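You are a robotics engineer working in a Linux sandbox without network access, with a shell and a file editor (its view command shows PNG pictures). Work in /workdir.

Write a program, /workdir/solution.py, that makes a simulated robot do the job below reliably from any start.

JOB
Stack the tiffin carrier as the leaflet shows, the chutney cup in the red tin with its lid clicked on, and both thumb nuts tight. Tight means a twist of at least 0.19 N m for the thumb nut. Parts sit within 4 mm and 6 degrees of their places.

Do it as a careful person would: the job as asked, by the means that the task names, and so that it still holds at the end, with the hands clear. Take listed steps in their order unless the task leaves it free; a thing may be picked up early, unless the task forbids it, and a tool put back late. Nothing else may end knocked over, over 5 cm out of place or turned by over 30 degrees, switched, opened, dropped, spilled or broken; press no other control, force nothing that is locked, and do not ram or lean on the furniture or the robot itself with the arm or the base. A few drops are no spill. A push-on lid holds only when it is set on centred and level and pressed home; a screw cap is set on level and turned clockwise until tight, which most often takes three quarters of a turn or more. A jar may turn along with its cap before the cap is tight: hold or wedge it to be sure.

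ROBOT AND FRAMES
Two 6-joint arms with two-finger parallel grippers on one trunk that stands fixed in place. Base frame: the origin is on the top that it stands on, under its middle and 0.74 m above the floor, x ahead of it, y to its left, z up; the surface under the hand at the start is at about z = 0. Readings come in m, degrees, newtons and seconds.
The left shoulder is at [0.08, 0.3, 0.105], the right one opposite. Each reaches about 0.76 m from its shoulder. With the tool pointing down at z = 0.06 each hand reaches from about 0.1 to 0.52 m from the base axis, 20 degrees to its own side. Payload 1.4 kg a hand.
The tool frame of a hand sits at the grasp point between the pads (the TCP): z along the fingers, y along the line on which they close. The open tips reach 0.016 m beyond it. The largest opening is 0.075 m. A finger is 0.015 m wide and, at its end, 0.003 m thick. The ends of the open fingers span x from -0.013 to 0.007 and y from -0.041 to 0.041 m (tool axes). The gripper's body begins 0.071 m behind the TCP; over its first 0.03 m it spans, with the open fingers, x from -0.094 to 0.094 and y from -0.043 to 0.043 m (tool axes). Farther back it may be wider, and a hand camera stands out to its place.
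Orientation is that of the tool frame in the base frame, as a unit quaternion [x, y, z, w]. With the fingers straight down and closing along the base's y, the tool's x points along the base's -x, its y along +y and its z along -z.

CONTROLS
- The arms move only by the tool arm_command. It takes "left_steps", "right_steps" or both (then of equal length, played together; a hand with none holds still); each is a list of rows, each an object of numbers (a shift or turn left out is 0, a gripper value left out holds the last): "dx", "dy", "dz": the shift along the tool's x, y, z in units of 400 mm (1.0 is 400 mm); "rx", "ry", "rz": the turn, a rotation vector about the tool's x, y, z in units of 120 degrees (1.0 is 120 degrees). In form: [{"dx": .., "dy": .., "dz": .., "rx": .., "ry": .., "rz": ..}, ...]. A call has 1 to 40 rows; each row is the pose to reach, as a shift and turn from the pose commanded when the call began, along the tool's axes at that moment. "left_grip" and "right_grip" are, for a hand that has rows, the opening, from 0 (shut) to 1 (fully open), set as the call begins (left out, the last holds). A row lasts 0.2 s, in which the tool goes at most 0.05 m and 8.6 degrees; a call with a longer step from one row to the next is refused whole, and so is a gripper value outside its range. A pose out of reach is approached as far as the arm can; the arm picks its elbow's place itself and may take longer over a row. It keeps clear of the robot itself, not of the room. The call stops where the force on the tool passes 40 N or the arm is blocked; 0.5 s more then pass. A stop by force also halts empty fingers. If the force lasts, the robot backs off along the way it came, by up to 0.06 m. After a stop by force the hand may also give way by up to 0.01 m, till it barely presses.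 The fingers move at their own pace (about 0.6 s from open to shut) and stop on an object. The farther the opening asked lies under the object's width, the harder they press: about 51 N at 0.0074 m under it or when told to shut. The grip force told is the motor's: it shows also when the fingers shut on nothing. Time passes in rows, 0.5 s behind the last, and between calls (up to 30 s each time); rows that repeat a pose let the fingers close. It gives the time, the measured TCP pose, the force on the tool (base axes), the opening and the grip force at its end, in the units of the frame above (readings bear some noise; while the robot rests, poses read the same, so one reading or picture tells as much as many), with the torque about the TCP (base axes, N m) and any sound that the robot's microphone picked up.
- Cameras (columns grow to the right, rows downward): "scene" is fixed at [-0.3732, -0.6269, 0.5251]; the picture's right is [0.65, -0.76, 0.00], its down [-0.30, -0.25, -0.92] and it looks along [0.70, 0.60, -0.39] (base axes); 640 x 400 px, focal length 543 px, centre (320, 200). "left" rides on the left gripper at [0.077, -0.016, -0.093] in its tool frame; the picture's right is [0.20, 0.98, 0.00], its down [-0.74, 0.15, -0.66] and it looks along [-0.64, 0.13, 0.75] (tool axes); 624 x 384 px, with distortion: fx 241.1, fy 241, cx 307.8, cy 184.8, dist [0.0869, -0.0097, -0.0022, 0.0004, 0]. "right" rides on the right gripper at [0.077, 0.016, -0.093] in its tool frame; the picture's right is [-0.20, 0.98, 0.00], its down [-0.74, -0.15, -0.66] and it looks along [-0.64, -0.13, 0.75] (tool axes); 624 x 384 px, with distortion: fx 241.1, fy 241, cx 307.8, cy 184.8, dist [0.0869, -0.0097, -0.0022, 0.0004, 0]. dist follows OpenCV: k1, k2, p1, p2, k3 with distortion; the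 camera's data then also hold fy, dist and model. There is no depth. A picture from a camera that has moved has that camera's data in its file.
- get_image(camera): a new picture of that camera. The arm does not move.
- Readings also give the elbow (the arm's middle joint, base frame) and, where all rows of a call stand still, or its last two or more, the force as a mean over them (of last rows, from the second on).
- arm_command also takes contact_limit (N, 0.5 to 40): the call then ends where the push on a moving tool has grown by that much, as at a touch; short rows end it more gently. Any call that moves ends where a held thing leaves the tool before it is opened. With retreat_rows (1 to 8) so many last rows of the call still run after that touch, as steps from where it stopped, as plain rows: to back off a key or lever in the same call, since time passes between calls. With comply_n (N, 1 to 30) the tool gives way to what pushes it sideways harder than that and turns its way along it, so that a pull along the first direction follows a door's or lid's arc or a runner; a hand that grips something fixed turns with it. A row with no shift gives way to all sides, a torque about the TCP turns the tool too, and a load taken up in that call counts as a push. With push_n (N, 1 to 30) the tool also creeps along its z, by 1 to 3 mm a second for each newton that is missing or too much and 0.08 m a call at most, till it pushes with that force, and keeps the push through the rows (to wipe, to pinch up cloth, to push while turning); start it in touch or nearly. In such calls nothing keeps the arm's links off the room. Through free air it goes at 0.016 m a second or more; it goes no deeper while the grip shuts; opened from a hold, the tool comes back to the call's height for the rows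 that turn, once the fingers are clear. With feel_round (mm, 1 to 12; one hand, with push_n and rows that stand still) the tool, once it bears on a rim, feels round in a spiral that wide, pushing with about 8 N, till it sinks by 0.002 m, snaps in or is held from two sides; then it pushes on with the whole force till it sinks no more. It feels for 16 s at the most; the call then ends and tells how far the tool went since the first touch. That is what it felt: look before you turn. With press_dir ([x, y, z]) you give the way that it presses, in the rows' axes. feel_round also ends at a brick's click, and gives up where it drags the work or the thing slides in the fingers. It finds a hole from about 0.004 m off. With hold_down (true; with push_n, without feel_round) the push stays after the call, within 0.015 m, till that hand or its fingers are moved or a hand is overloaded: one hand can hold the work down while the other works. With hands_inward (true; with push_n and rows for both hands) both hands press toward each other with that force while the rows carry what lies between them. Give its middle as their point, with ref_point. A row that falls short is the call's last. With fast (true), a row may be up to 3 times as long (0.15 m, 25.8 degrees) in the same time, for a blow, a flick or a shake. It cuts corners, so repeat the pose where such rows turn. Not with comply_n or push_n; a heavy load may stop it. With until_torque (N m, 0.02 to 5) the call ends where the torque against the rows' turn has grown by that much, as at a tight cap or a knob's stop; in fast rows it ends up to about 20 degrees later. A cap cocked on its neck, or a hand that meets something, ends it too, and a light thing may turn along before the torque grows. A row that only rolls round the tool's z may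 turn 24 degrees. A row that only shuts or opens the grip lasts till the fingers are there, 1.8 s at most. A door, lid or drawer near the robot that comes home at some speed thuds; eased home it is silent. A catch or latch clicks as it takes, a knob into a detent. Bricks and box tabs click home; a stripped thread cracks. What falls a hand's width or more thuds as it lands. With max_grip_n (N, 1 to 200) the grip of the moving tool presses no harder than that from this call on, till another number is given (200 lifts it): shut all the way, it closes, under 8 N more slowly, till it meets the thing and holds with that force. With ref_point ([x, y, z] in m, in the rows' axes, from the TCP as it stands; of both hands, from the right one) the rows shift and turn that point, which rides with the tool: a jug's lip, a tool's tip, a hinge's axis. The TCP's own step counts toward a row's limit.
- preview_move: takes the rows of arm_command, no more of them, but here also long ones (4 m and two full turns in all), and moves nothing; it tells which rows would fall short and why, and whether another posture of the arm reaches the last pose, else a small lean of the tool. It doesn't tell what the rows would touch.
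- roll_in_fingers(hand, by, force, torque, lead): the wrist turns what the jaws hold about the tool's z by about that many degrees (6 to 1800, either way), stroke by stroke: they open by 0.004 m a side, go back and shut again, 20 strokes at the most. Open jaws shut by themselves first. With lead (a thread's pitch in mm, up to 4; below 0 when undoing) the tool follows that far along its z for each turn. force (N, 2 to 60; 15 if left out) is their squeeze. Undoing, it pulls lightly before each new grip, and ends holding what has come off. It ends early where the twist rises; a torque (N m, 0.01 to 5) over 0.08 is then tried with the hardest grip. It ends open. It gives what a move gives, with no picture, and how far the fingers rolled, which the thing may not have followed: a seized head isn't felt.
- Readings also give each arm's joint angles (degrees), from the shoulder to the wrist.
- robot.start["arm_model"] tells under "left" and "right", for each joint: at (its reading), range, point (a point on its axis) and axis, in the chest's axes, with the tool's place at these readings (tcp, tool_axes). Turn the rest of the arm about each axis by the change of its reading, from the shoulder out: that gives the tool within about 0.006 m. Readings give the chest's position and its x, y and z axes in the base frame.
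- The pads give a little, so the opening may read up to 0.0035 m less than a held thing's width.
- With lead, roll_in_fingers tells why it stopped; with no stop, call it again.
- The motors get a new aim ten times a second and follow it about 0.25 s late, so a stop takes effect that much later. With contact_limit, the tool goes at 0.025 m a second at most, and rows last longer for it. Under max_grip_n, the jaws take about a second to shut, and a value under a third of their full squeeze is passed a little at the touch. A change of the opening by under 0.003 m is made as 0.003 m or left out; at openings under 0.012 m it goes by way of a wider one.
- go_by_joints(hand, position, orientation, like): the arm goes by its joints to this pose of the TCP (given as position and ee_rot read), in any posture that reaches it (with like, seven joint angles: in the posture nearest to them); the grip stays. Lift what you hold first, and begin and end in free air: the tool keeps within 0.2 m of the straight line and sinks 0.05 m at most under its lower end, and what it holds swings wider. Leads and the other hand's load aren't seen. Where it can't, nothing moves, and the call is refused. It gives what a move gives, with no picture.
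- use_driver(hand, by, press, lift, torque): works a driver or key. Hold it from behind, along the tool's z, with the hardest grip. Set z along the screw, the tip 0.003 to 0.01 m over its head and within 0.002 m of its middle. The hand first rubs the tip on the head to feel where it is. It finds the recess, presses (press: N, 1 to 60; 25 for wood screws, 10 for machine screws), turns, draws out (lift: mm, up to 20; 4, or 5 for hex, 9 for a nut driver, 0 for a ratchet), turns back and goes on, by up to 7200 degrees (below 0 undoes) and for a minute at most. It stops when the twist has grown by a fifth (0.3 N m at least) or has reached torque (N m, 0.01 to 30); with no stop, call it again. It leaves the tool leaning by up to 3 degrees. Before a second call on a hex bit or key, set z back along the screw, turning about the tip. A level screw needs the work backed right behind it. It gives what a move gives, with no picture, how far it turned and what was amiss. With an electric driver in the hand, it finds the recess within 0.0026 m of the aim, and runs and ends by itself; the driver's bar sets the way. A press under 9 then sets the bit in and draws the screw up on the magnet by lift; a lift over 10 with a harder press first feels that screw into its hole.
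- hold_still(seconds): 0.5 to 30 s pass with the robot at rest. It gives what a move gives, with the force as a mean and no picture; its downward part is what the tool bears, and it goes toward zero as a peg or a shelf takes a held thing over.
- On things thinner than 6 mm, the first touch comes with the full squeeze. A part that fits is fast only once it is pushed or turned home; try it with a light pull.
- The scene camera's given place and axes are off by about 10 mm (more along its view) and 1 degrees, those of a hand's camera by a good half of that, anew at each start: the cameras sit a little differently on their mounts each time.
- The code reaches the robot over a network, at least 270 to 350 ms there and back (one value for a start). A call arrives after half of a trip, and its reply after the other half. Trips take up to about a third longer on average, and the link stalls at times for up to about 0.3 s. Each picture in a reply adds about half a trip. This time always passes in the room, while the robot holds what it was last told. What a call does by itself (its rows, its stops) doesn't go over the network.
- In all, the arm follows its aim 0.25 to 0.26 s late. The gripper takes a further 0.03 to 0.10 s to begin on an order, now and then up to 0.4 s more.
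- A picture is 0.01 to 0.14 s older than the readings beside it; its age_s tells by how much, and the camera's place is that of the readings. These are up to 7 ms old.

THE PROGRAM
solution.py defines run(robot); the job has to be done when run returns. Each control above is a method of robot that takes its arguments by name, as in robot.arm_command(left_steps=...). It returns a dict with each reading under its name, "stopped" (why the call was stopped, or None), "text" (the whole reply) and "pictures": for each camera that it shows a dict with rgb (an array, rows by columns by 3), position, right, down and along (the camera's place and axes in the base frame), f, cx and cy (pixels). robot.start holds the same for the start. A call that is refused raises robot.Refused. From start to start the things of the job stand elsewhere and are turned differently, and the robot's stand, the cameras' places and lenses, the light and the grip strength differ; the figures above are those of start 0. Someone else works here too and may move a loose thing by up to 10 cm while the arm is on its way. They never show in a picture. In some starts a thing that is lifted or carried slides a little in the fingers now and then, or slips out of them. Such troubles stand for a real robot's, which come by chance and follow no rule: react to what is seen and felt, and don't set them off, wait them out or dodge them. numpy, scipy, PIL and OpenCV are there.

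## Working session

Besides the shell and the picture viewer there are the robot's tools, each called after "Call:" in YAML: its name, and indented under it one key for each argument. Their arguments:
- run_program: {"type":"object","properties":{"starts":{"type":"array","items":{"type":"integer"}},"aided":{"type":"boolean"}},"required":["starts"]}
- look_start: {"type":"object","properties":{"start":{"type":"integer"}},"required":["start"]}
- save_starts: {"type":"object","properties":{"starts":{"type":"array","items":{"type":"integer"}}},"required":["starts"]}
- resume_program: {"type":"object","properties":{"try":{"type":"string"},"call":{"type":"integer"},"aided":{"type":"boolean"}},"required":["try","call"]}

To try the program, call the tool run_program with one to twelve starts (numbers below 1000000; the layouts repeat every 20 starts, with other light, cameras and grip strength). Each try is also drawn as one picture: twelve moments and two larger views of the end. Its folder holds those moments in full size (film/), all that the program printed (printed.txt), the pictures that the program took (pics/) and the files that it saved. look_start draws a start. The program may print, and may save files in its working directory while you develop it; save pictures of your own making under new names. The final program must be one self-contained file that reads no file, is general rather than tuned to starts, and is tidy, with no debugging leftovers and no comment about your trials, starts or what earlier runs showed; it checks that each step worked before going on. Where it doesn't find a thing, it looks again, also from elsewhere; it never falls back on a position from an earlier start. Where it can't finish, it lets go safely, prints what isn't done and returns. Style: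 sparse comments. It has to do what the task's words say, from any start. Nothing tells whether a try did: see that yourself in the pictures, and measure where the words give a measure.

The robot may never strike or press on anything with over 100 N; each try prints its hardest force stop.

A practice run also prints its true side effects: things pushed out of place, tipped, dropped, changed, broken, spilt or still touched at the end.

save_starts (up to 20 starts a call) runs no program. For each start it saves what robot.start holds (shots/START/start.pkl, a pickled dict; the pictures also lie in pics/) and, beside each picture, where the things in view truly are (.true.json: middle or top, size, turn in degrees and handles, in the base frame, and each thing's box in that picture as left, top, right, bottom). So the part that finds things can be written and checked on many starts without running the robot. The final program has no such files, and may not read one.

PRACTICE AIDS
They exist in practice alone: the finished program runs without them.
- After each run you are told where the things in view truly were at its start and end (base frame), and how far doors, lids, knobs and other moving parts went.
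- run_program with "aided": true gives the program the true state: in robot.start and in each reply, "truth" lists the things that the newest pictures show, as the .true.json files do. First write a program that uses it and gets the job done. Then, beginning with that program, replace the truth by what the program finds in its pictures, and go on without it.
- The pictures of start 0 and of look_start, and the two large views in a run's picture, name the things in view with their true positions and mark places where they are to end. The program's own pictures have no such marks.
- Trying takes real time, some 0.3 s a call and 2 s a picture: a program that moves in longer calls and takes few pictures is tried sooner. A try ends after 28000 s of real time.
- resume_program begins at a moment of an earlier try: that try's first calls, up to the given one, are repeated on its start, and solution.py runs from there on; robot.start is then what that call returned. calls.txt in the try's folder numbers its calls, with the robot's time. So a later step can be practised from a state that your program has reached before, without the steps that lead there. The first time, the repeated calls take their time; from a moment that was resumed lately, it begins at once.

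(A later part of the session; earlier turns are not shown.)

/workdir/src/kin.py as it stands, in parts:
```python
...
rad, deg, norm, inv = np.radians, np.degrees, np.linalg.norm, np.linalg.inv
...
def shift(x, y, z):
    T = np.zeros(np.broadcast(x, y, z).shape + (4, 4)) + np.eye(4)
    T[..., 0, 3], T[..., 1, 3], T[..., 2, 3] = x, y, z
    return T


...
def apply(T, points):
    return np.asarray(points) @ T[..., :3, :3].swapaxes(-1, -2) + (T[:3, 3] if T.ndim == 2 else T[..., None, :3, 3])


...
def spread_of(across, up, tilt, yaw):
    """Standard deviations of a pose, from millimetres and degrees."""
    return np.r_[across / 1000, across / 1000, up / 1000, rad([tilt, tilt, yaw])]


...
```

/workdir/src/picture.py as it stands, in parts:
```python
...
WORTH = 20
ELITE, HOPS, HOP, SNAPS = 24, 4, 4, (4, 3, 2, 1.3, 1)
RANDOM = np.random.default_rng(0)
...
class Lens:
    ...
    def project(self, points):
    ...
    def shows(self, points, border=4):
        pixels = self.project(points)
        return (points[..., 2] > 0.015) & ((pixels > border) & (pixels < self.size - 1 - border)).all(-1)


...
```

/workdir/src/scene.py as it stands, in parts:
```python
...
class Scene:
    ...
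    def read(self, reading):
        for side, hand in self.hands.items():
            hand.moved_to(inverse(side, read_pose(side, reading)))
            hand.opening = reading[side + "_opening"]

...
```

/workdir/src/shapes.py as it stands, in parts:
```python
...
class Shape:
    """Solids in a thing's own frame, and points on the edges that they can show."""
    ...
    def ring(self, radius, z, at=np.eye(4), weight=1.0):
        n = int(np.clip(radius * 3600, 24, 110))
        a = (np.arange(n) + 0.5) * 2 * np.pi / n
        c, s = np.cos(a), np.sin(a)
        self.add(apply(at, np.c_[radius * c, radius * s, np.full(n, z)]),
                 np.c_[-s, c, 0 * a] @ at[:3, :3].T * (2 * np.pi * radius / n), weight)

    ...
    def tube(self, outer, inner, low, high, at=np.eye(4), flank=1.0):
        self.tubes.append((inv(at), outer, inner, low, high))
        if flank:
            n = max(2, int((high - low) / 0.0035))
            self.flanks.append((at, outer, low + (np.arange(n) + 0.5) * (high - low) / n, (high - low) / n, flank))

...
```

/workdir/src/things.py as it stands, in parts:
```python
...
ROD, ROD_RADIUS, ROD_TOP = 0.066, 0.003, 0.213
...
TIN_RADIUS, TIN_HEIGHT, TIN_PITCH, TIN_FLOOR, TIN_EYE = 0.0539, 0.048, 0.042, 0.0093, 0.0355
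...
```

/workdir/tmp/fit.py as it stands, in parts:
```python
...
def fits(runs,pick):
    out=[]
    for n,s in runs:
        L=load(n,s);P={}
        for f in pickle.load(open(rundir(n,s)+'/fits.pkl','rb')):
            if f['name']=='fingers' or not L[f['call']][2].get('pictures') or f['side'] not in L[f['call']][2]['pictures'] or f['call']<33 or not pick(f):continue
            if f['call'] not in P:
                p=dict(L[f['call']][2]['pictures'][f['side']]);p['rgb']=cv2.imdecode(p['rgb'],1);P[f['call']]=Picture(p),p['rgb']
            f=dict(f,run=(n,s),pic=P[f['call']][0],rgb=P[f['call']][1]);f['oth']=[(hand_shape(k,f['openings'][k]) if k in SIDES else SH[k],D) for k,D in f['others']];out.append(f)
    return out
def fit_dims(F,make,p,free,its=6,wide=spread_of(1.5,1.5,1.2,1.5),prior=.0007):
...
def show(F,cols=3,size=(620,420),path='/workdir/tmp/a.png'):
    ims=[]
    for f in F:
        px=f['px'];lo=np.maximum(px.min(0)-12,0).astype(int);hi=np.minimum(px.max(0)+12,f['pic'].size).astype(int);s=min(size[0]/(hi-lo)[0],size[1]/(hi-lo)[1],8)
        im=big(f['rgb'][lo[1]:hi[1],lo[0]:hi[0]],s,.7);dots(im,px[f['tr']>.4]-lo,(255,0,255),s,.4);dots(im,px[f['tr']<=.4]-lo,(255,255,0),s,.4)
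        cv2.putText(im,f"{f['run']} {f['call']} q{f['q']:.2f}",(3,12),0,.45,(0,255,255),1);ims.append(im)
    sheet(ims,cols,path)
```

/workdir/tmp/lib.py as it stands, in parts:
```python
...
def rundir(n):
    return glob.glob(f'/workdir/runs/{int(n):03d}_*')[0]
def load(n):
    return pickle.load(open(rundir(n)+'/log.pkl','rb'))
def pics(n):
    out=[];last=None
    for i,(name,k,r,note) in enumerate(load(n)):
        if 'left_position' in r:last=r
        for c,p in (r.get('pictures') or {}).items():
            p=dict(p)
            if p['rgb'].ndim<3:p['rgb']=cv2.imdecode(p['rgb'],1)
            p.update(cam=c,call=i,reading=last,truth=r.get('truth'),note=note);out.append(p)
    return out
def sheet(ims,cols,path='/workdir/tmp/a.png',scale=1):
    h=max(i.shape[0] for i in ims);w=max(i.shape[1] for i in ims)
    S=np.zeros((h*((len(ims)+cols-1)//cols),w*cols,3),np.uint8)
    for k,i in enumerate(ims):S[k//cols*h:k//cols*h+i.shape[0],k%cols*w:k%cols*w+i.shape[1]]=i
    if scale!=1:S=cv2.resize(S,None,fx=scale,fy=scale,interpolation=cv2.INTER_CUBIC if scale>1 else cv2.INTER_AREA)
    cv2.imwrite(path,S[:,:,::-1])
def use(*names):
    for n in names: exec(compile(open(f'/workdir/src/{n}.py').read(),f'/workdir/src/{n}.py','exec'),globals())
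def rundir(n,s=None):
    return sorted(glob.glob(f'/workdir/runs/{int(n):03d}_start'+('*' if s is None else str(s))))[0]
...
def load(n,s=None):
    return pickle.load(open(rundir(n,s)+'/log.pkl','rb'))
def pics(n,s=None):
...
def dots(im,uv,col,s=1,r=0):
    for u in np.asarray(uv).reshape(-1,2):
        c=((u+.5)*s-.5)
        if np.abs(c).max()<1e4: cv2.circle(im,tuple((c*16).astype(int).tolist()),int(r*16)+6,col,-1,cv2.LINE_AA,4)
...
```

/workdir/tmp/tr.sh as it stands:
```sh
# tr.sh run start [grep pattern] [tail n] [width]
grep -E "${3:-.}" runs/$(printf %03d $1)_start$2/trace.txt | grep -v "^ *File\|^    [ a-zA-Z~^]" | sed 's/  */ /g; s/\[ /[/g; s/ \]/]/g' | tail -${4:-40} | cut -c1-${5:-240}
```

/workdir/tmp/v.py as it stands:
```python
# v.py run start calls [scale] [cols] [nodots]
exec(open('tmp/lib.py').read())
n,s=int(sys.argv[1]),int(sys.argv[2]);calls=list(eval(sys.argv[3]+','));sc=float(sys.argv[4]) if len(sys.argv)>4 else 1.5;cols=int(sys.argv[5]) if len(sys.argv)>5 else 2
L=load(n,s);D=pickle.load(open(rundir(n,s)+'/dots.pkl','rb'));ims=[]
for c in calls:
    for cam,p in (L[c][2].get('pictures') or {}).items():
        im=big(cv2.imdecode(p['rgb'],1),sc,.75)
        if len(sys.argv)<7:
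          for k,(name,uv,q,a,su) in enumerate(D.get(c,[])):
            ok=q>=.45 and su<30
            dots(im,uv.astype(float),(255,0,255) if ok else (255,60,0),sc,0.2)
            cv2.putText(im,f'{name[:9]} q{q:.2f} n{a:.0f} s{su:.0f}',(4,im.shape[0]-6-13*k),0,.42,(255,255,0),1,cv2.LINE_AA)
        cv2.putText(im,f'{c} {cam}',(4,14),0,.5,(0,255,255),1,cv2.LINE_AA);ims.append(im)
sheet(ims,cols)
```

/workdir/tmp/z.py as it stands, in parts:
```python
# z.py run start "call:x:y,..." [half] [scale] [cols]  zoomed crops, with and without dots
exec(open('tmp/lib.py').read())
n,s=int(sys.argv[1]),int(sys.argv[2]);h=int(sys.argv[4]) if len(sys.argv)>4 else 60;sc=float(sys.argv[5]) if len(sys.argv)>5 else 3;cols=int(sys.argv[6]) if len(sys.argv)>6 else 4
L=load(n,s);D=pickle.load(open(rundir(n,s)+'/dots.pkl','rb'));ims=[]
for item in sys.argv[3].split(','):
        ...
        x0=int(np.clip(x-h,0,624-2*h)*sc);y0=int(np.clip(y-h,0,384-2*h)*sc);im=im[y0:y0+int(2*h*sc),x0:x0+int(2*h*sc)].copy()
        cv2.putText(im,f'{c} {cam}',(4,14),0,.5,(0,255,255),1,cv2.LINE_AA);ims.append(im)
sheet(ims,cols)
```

View /workdir/tmp/a.png

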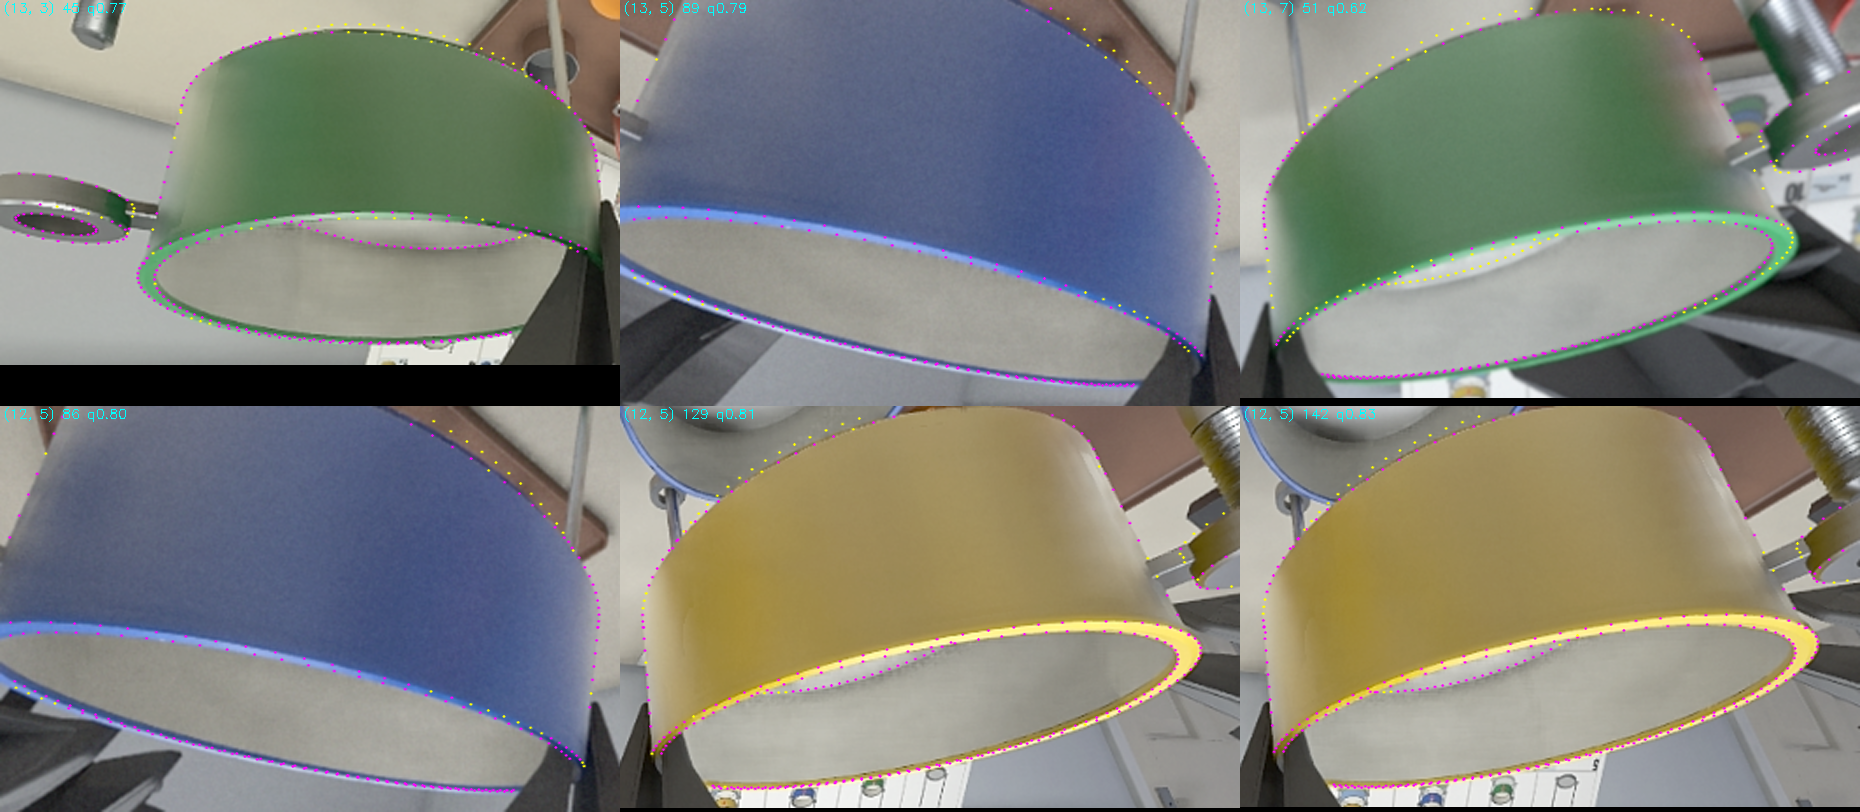

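```bash
cd /workdir; export OMP_NUM_THREADS=1; sed -i 's/ELITE, HOPS, HOP, SNAPS = 24, 4, 4,/ELITE, HOPS, HOP, SNAPS = 24, 8, 4,/' src/picture.py; cat > tmp/b3.py <<'EOF'
exec(open('tmp/fit.py').read())
def make(ri,ro,rw,lr,lz,fr,fz,eo,ei,et,eb,rod,foot,band):
    s=Shape()
    s.tube(rw,ri,lz,TIN_HEIGHT);s.tube(ri,0,lz,fz,flank=0);s.tube(foot,0,0,lz,flank=0)
    s.ring(ri,TIN_HEIGHT);s.ring(ro,TIN_HEIGHT);s.ring(lr,lz,weight=.6);s.ring(foot,0,weight=.3);s.ring(fr,fz,weight=.3)
    s.ring(ri-.0001,band,weight=.3)
    for e in(-1,1):
        ear=shift(e*rod,0,0);s.tube(eo,ei,eb,et,ear)
        for r in(eo,ei):s.ring(r,et,ear);s.ring(r,eb,ear,.7)
    return s
p=dict(ri=.0527,ro=.055,rw=.0545,lr=.0545,lz=.0083,fr=.0526,fz=.0093,eo=.0084,ei=.0045,et=.041,eb=.0355,rod=.066,foot=.0498,band=.0468)
rng=np.random.default_rng(1)
sel={'near':lambda f:norm(f['C'][:3,3])<.17 and (f['camera']@f['C'])[2,3]>.03 and rng.random()<.3,'pre':lambda f:norm(f['C'][:3,3])<.2 and (f['camera']@f['C'])[2,3]<.03,'far':lambda f:.17<norm(f['C'][:3,3])<.3 and (f['camera']@f['C'])[2,3]>.1 and rng.random()<.3}[sys.argv[1]]
F=fits([(13,3),(13,5),(13,7),(12,5)],lambda f:'tin' in f['name'] and f['n']>50 and sel(f))
p=fit_dims(F,make,p,[k for k in p if k!='rod'],wide=spread_of(1.5,1.5,1.2,3))
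show(F[::len(F)//6+1],path='/workdir/tmp/'+sys.argv[1]+'.png')
EOF
python tmp/b3.py near & python tmp/b3.py pre > tmp/o2; python tmp/b3.py far >> tmp/o2; wait; cat tmp/o2
```

```text
q [0.68 0.79 0.82] 27 {'ri': '52.75±0.05', 'ro': '55.06±0.05', 'rw': '54.62±0.05', 'lr': '54.42±0.06', 'lz': '6.91±0.07', 'fr': '52.98±0.57', 'fz': '9.58±0.26', 'eo': '8.10±0.06', 'ei': '4.62±0.06', 'et': '40.52±0.09', 'eb': '34.68±0.11', 'foot': '48.66±0.10', 'band': '46.41±0.03'}
q [0.66 0.73 0.77] 26 {'ri': '52.59±0.04', 'ro': '54.89±0.04', 'rw': '54.53±0.04', 'lr': '54.51±0.06', 'lz': '7.61±0.12', 'fr': '52.51±0.21', 'fz': '9.80±0.17', 'eo': '8.26±0.05', 'ei': '4.76±0.06', 'et': '40.31±0.07', 'eb': '34.55±0.12', 'foot': '49.53±0.15', 'band': '46.41±0.04'}
q [0.72 0.76 0.79] 21 {'ri': '52.70±0.70', 'ro': '54.76±0.09', 'rw': '54.47±0.06', 'lr': '54.23±0.08', 'lz': '5.97±0.06', 'fr': '53.06±0.55', 'fz': '9.19±0.69', 'eo': '8.37±0.08', 'ei': '5.57±0.11', 'et': '40.00±0.09', 'eb': '34.20±0.07', 'foot': '49.58±0.11', 'band': '46.80±0.70'}
```

View /workdir/tmp/far.png

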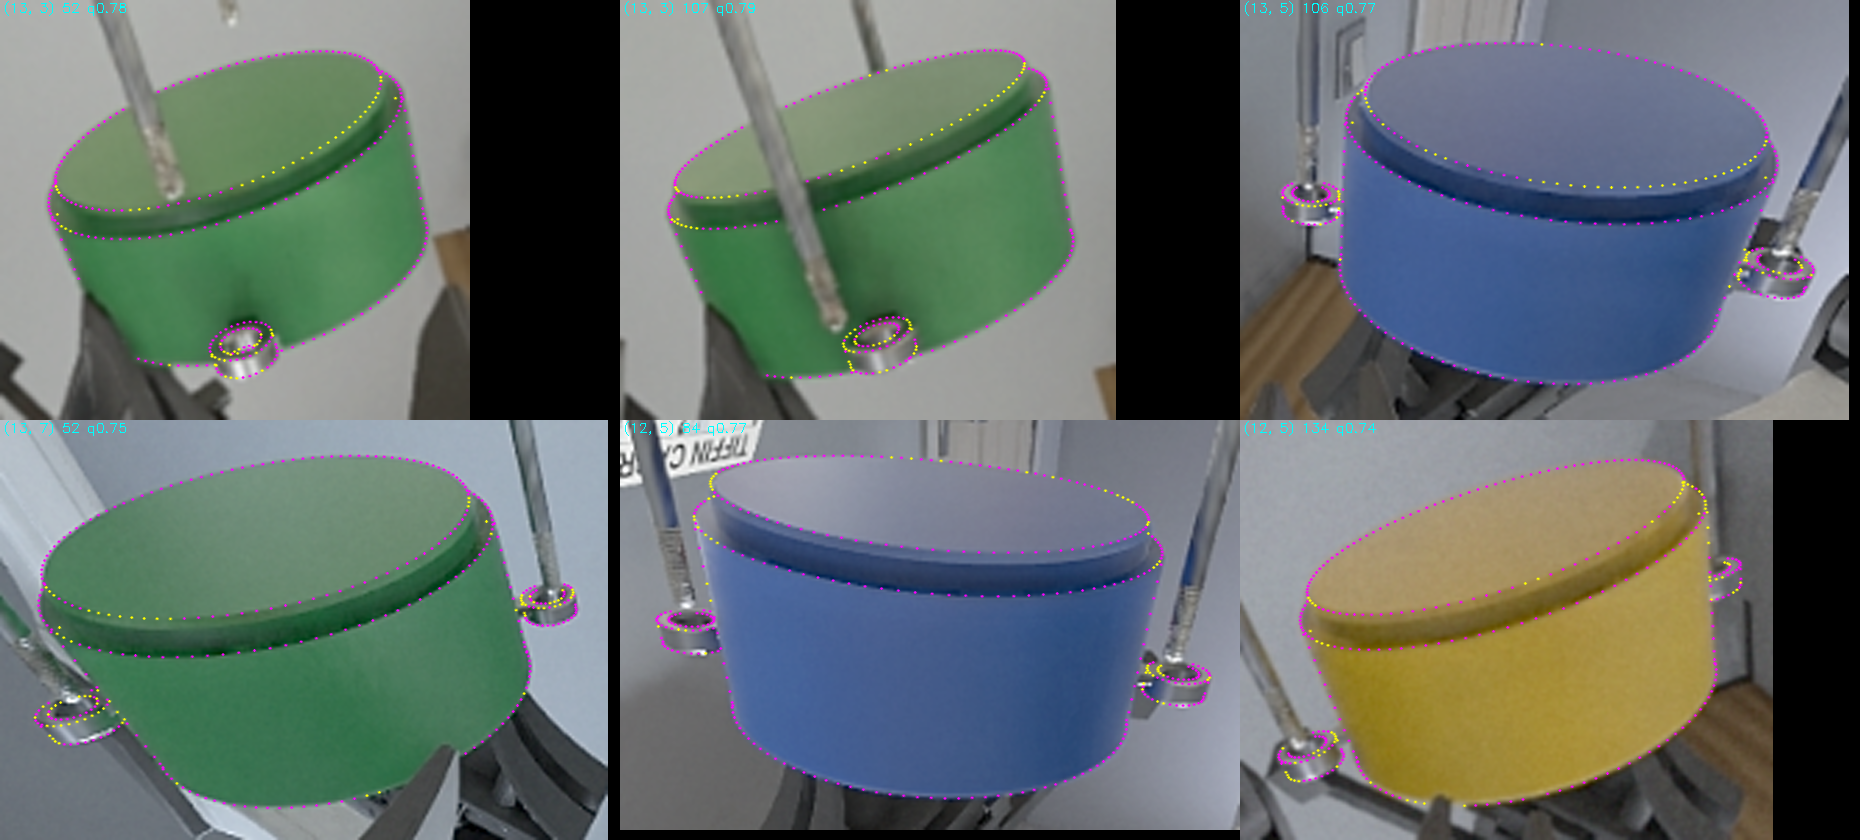

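```bash
cd /workdir; sh tmp/tr.sh 13 5 'inspect blue|vantage' 28 250 | sed 's/inspect blue tin//; s/sd \[[^]]*\]//' | cut -c1-200 | awk 'NR<=16 || NR>23'
```

```text
 42 133.2 vantage left doubt 0.71 [1 0 1 0] [24.6 235.1 158.1]
 82 212.0 vantage right doubt 0.51 [1 1 1 1] [-31.3 -213.1 -95.8]
 87 230.2  rel [-5.7 2.9 222.7 0.9 0.2 -2.4]  keys [7.5 5.7 223. 222.4] | est [287.5 -21.1 222.4 -11.6 1.3] [283, -21, 221, 270, 168, 0] | base [289.8 -24.8 -0.4 -9.2 0.7] [289, -24, 0, 213, -10, 0]
 90 235.2  rel [-2.8 1.1 222.7 0.4 0.6 -1.]  keys [3.1 2.5 223.5 222.] | est [290.4 -23.1 222.3 -9.9 1.4] [286, -24, 221, 270, 170, 0] | base [290.1 -24.5 -0.4 -8.9 0.7] [289, -24, 0, 213, -10, 0]
 93 240.2  rel [-1.2 0.6 224.9 0. 0.1 -0.2]  keys [1.4 1.2 225. 224.7] | est [292. -23.6 224.4 -9. 0.9] [287, -24, 222, 272, 171, 1] | base [290.1 -24.5 -0.4 -8.8 0.8] [289, -24, 0, 213, -10, 0]
 97 246.9  rel [-0.8 0.4 182.2 0.1 0.2 -0.2]  keys [0.8 0.7 182.5 181.9] | est [291.8 -23.7 181.8 -9. 1.] [288, -25, 181, 230, 172, 0] | base [290.1 -24.3 -0.5 -8.9 0.8] [289, -24, 0, 213, -10, 0]
 100 251.9  rel [-1.4 0.6 181.2 0.1 -0. -0.1]  keys [1.6 1.5 181.1 181.2] | est [291.2 -23.2 180.7 -8.9 0.7] [288, -24, 179, 229, 172, 1] | base [290.1 -24.1 -0.5 -8.8 0.8] [289, -24, 0, 213, -10, 0]
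 103 256.9  rel [-1.1 -0.1 182.6 -0.3 -0.2 -0.1]  keys [1.2 1.2 182.4 182.8] | est [291.5 -23.9 182.2 -8.9 0.7] [287, -24, 180, 231, 172, 1] | base [290.1 -24. -0.4 -8.8 0.8] [289, -24, 0, 213, -10, 0
 106 261.9  rel [-0.7 0.3 181.9 -0.1 -0.1 -0.1]  keys [0.9 0.8 181.8 182.] | est [291.9 -23.5 181.4 -8.8 0.7] [288, -24, 180, 230, 172, 1] | base [290.1 -23.9 -0.4 -8.7 0.8] [289, -24, 0, 213, -10, 0]
 109 267.0  rel [0.3 0.8 183.1 -0.1 0. 0.]  keys [0.8 0.9 183.1 183.] | est [293. -23.1 182.6 -8.7 0.9] [289, -24, 181, 231, 172, 1] | base [290. -23.8 -0.4 -8.7 0.8] [289, -24, 0, 213, -10, 0]
 112 272.0  rel [-0.4 0.5 181.5 0.1 -0.1 0.1]  keys [0.6 0.7 181.3 181.6] | est [292.3 -23.2 181. -8.6 0.7] [288, -24, 180, 230, 172, 1] | base [290. -23.7 -0.4 -8.7 0.8] [289, -24, 0, 213, -10, 0]
 115 276.3  rel [-0.5 0.3 177.5 -0.5 -0.5 -0.1]  keys [1. 0.9 176.9 178.1] | est [291.7 -23.8 177.1 -9.1 0.7] [288, -23, 173, 227, 172, 2] | base [289.4 -24.2 -0.4 -9.1 0.9] [289, -24, 0, 213, -10, 0]
 119 282.4  rel [-1.5 -0.7 181.9 -0.2 -0.2 -0.4]  keys [1.6 1.8 181.8 182.1] | est [290.8 -24.2 181.6 -9.3 0.8] [287, -24, 179, 232, 172, 2] | base [289.5 -23.9 -0.4 -9. 0.9] [288, -24, 0, 213, -10, 0
 122 287.4  rel [-0.4 0.7 182.8 -0.1 -0.1 -0.1]  keys [0.9 0.8 182.7 182.9] | est [292.1 -22.9 182.4 -9. 0.9] [289, -23, 180, 233, 173, 1] | base [289.4 -23.8 -0.4 -8.9 0.9] [288, -24, 0, 213, -10, 0]
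 125 292.8  rel [-0.7 1.3 182.4 0. 0.1 0.1]  keys [1.4 1.5 182.4 182.3] | est [291. -22. 182.1 -9.1 1.] [288, -22, 180, 232, 173, 1] | base [288.4 -23.5 -0.3 -9.1 1.] [288, -24, 0, 213, -10, 0]
 128 297.8  rel [-0.4 -0.1 182.2 0.1 0.1 0.1]  keys [0.4 0.3 182.3 182.1] | est [291. -23.4 181.9 -9. 1.1] [288, -24, 180, 232, 173, 1] | base [288.2 -23.4 -0.2 -9.1 1.] [288, -24, 0, 213, -10, 0]
 153 338.1  rel [-1. 0.5 169.1 -0.2 -0.1 -0.3]  keys [1.5 1.1 168.9 169.2] | est [289.7 -22.7 169. -9.6 1.2] [288, -23, 168, 217, 172, 1] | base [286.9 -22.8 -0.1 -9.2 1.3] [288, -24, 0, 213, -10, 0]
 157 346.0  rel [-1.2 0.5 48.7 -0.3 0.1 0.1]  keys [1.3 1.4 48.8 48.6] | est [287.4 -22. 48.6 -9. 0.9] [288, -24, 47, 97, 172, 1] | base [287.9 -22.7 -0. -9.1 0.8] [288, -24, 0, 213, -9, 0]
 161 353.1  rel [0.8 -4.1 51.1 -1.3 -0.2 0.]  keys [3.4 3.3 50.9 51.3] | est [288.6 -27.2 51.1 -9.6 1.4] [288, -24, 47, 95, 172, 0] | base [287.8 -23. -0. -9.6 0.7] [288, -24, 0, 213, -9, 0]
```

```bash
cd /workdir; cat > tmp/zk.py <<'EOF'
# zk.py run start calls name [half_mm] [cols] [nodots]: crops round the rod tops (or the thing's key points) in each picture
exec(open('tmp/lib.py').read());use('kin','shapes','things','picture')
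n,s=int(sys.argv[1]),int(sys.argv[2]);name=sys.argv[4];half=float(sys.argv[5])/1000 if len(sys.argv)>5 else .02;cols=int(sys.argv[6]) if len(sys.argv)>6 else 6
L=load(n,s);D=pickle.load(open(rundir(n,s)+'/dots.pkl','rb'));F=pickle.load(open(rundir(n,s)+'/fits.pkl','rb'));ims=[];S=300
keys={'frame':[(-ROD,0,ROD_TOP),(ROD,0,ROD_TOP)]}.get(name,[(0,0,.01)])
for c in eval(sys.argv[3]+','):
    for cam,p in (L[c][2].get('pictures') or {}).items():
        rgb=cv2.imdecode(p['rgb'],1);lens=Lens(dict(p,rgb=rgb));f=[f for f in F if f['call']==c and name in f['name']]
        for k in keys*bool(f):
            P=apply(f[-1]['C'],k)
            if not lens.shows(P,-20):continue
            u=lens.project(P);sc=S/2/(half*241/P[2]);M=np.array([[sc,0,S/2-u[0]*sc],[0,sc,S/2-u[1]*sc]])
            im=cv2.warpAffine((255*(rgb/255.)**.75).astype(np.uint8),M,(S,S),flags=cv2.INTER_CUBIC)
            if len(sys.argv)<8:
                for nm,uv,q,a,su in D.get(c,[]):dots(im,uv.astype(float)@M[:,:2].T+M[:,2],((255,0,255) if nm!='frame' else (0,255,255)) if q>=.45 and su<30 else (255,60,0),1,.3)
            cv2.putText(im,f'{c} {cam}',(4,14),0,.5,(255,255,0),1,cv2.LINE_AA);ims.append(im)
sheet(ims,cols)
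EOF
python tmp/zk.py 13 5 "111,112,114,115,127,128,130,131,152,153" frame 20 6
```

```text
(no output)
```

View /workdir/tmp/a.png

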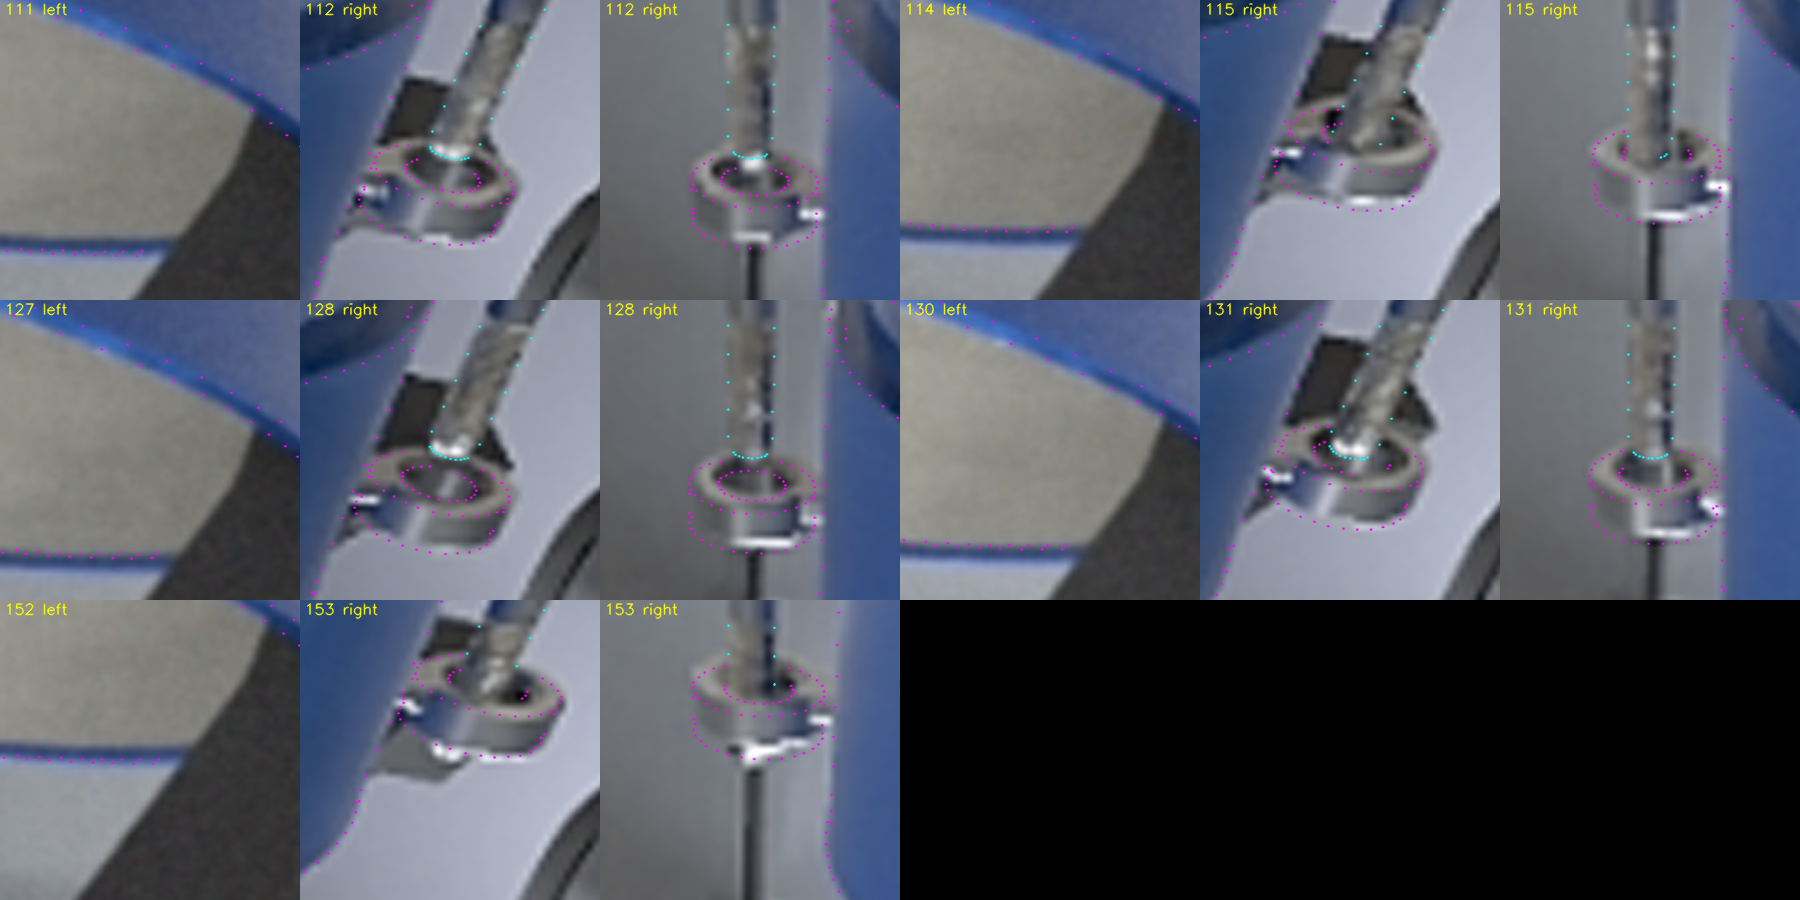

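```bash
cd /workdir; python tmp/v.py 13 0 "6,10,16,20" 1.2 2
```

```text
(no output)
```

View /workdir/tmp/a.png

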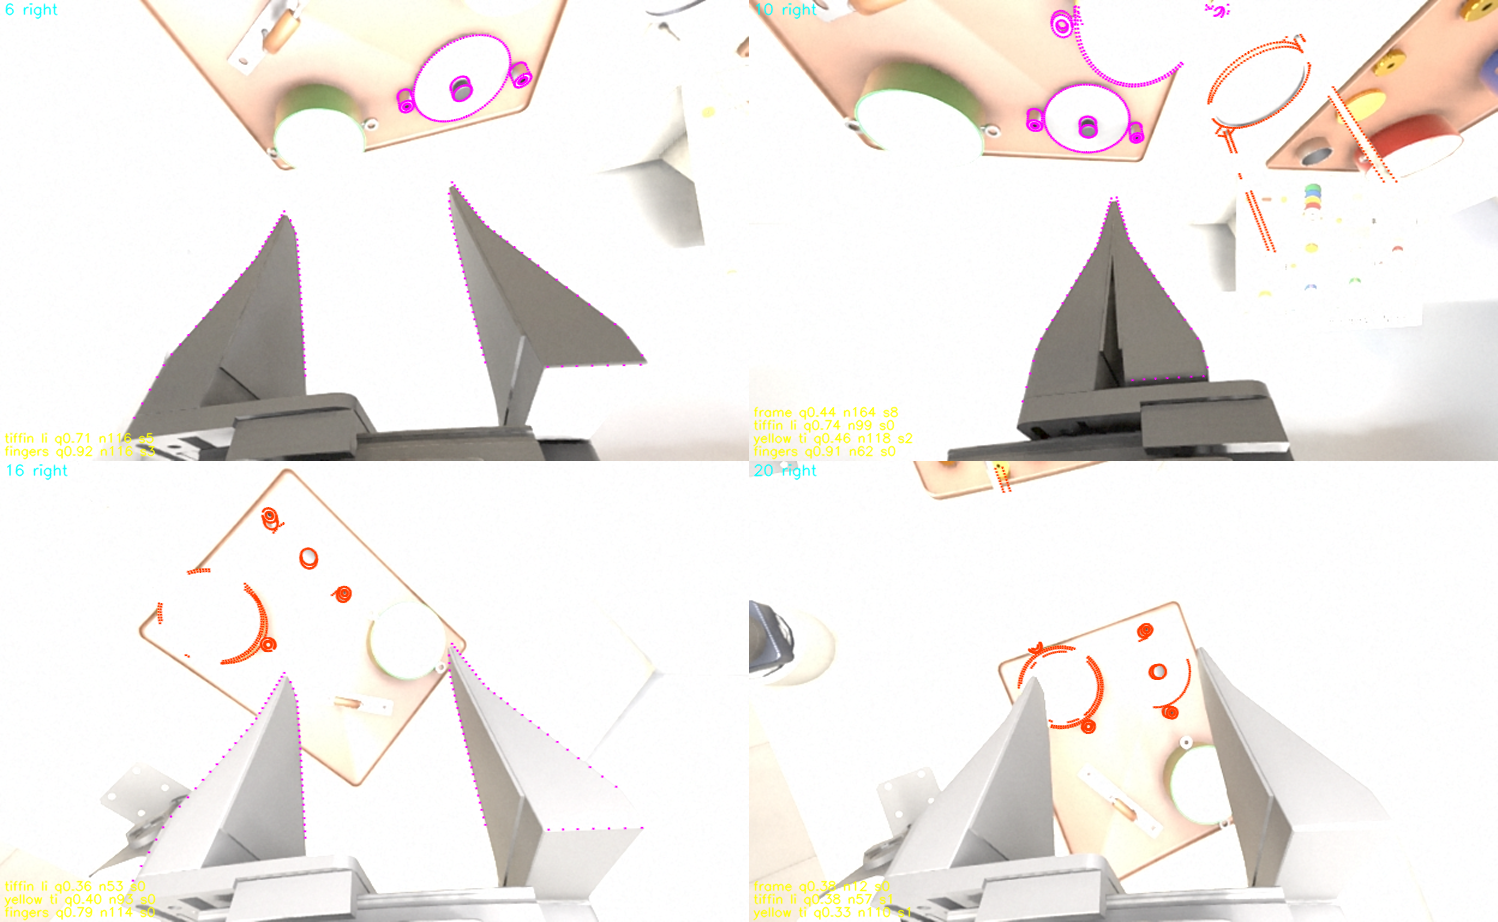

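```bash
cd /workdir; ls shots | tr '\n' ' '; cat > tmp/s1.py <<'EOF'
import pickle,glob,numpy as np
o=[]
for d in sorted(glob.glob('shots/*/start.pkl'),key=lambda s:int(s.split('/')[1])):
    s=pickle.load(open(d,'rb'))
    o.append(d.split('/')[1]+':'+'/'.join('%d(%d)'%(np.median(s['pictures'][c]['rgb']),100*(s['pictures'][c]['rgb'].min(2)>245).mean()) for c in('left','right')))
print(' '.join(o))
EOF
python tmp/s1.py; cat > tmp/s2.py <<'EOF'
exec(open('tmp/lib.py').read())
for d in sorted(glob.glob('runs/*/log.pkl')):
    n,s=d.split('/')[1].split('_start')
    try:P=pics(n,s)
    except Exception as e:continue
    print(n,s,*[c[0]+' '+' '.join('%d'%(100*(p['rgb'].min(2)>245).mean()) for p in [p for p in P if p['cam']==c][:9]) for c in('left','right')],sep=' | ')
EOF
python tmp/s2.py
```

```text
0 1 10 100 101 102 103 104 105 106 107 108 109 11 110 111 112 113 114 115 116 117 118 119 12 120 121 122 123 124 125 126 127 128 129 13 130 131 132 133 134 14 140 15 16 160 17 18 180 19 2 200 220 3 4 5 6 7 8 9 0:142(0)/254(55) 1:125(0)/117(0) 2:116(0)/120(0) 3:145(0)/111(0) 4:132(0)/134(0) 5:112(0)/134(2) 6:112(0)/103(0) 7:154(0)/121(0) 8:104(0)/107(0) 9:139(0)/140(0) 10:161(5)/119(0) 11:136(0)/133(0) 12:135(0)/108(0) 13:116(0)/115(0) 14:122(0)/108(0) 15:121(0)/109(0) 16:95(0)/102(2) 17:108(0)/117(0) 18:142(0)/112(0) 19:122(0)/91(0) 100:110(0)/109(0) 101:139(0)/142(0) 102:122(0)/138(0) 103:131(0)/108(0) 104:112(0)/108(0) 105:116(0)/106(0) 106:153(1)/110(0) 107:138(0)/134(2) 108:128(0)/94(0) 109:99(0)/115(0) 110:125(0)/116(0) 111:109(0)/115(0) 112:139(0)/126(0) 113:107(0)/124(1) 114:127(0)/92(0) 115:122(0)/137(1) 116:118(0)/116(1) 117:110(0)/129(0) 118:151(6)/122(0) 119:128(0)/106(0) 120:127(0)/103(0) 121:135(0)/112(0) 122:106(0)/115(0) 123:129(0)/114(0) 124:127(0)/126(1) 125:129(0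)/148(3) 126:133(0)/117(0) 127:149(0)/103(0) 128:120(0)/97(0) 129:131(0)/98(0) 130:130(0)/138(0) 131:116(0)/100(0) 132:141(0)/142(0) 133:106(0)/124(1) 134:104(0)/111(0) 140:140(0)/128(0) 160:110(0)/107(0) 180:137(1)/111(0) 200:109(0)/84(0) 220:118(0)/108(0)
004 | 2 | l 0 0 0 0 0 0 0 0 0 | r 0 0 0 0 0 0 0 0 0
005 | 0 | l 0 0 0 0 0 0 0 | r 55 62 70 68 79 63 70
005 | 1 | l 0 0 0 0 0 0 0 | r 0 0 0 0 0 1 1
005 | 12 | l 0 3 1 0 0 0 11 | r 0 0 0 0 0 0 0
005 | 15 | l 0 0 0 0 0 0 0 | r 0 0 0 0 2 1 0
005 | 16 | l 0 0 0 0 0 0 0 | r 2 0 0 0 1 2 0
005 | 17 | l 0 0 0 0 0 0 0 | r 0 0 0 0 1 1 0
005 | 19 | l 0 0 0 0 0 0 0 | r 0 0 0 1 0 0 0
005 | 3 | l 0 0 0 3 5 0 11 | r 0 0 0 0 2 0 0
005 | 4 | l 0 0 0 1 0 0 0 | r 0 0 0 0 2 0 1
005 | 5 | l 0 0 0 0 0 0 0 | r 2 0 0 2 1 1 0
005 | 7 | l 0 0 0 0 0 0 0 | r 0 0 0 1 1 2 1
005 | 9 | l 0 4 0 0 12 6 2 | r 0 0 0 0 1 0 1
006 | 2 | l 0 | r 0
007 | 2 | l 0 | r 0
008 | 2 | l 0 | r 0
011 | 3 | l 0 0 0 0 0 0 0 0 0 | r 0 0 0 0 0 0 0 0 0
011 | 5 | l 0 0 0 0 0 0 0 0 0 | r 2 0 0 1 1 1 1 0 0
012 | 3 | l 0 0 4 3 16 0 0 1 0 | r 0 0 0 2 0 0 0 0 0
012 | 5 | l 0 0 0 0 0 0 0 0 0 | r 2 0 0 1 1 0 2 0 0
013 | 0 | l 0 0 0 1 0 0 0 | r 55 68 61 77 70 73 64
013 | 3 | l 0 0 4 3 16 0 1 0 0 | r 0 0 0 2 0 0 2 0 0
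013 | 5 | l 0 0 0 0 0 0 0 0 0 | r 2 0 0 1 1 1 1 0 0
013 | 7 | l 0 0 0 0 0 0 0 0 0 | r 0 0 0 0 1 0 7 0 0
```

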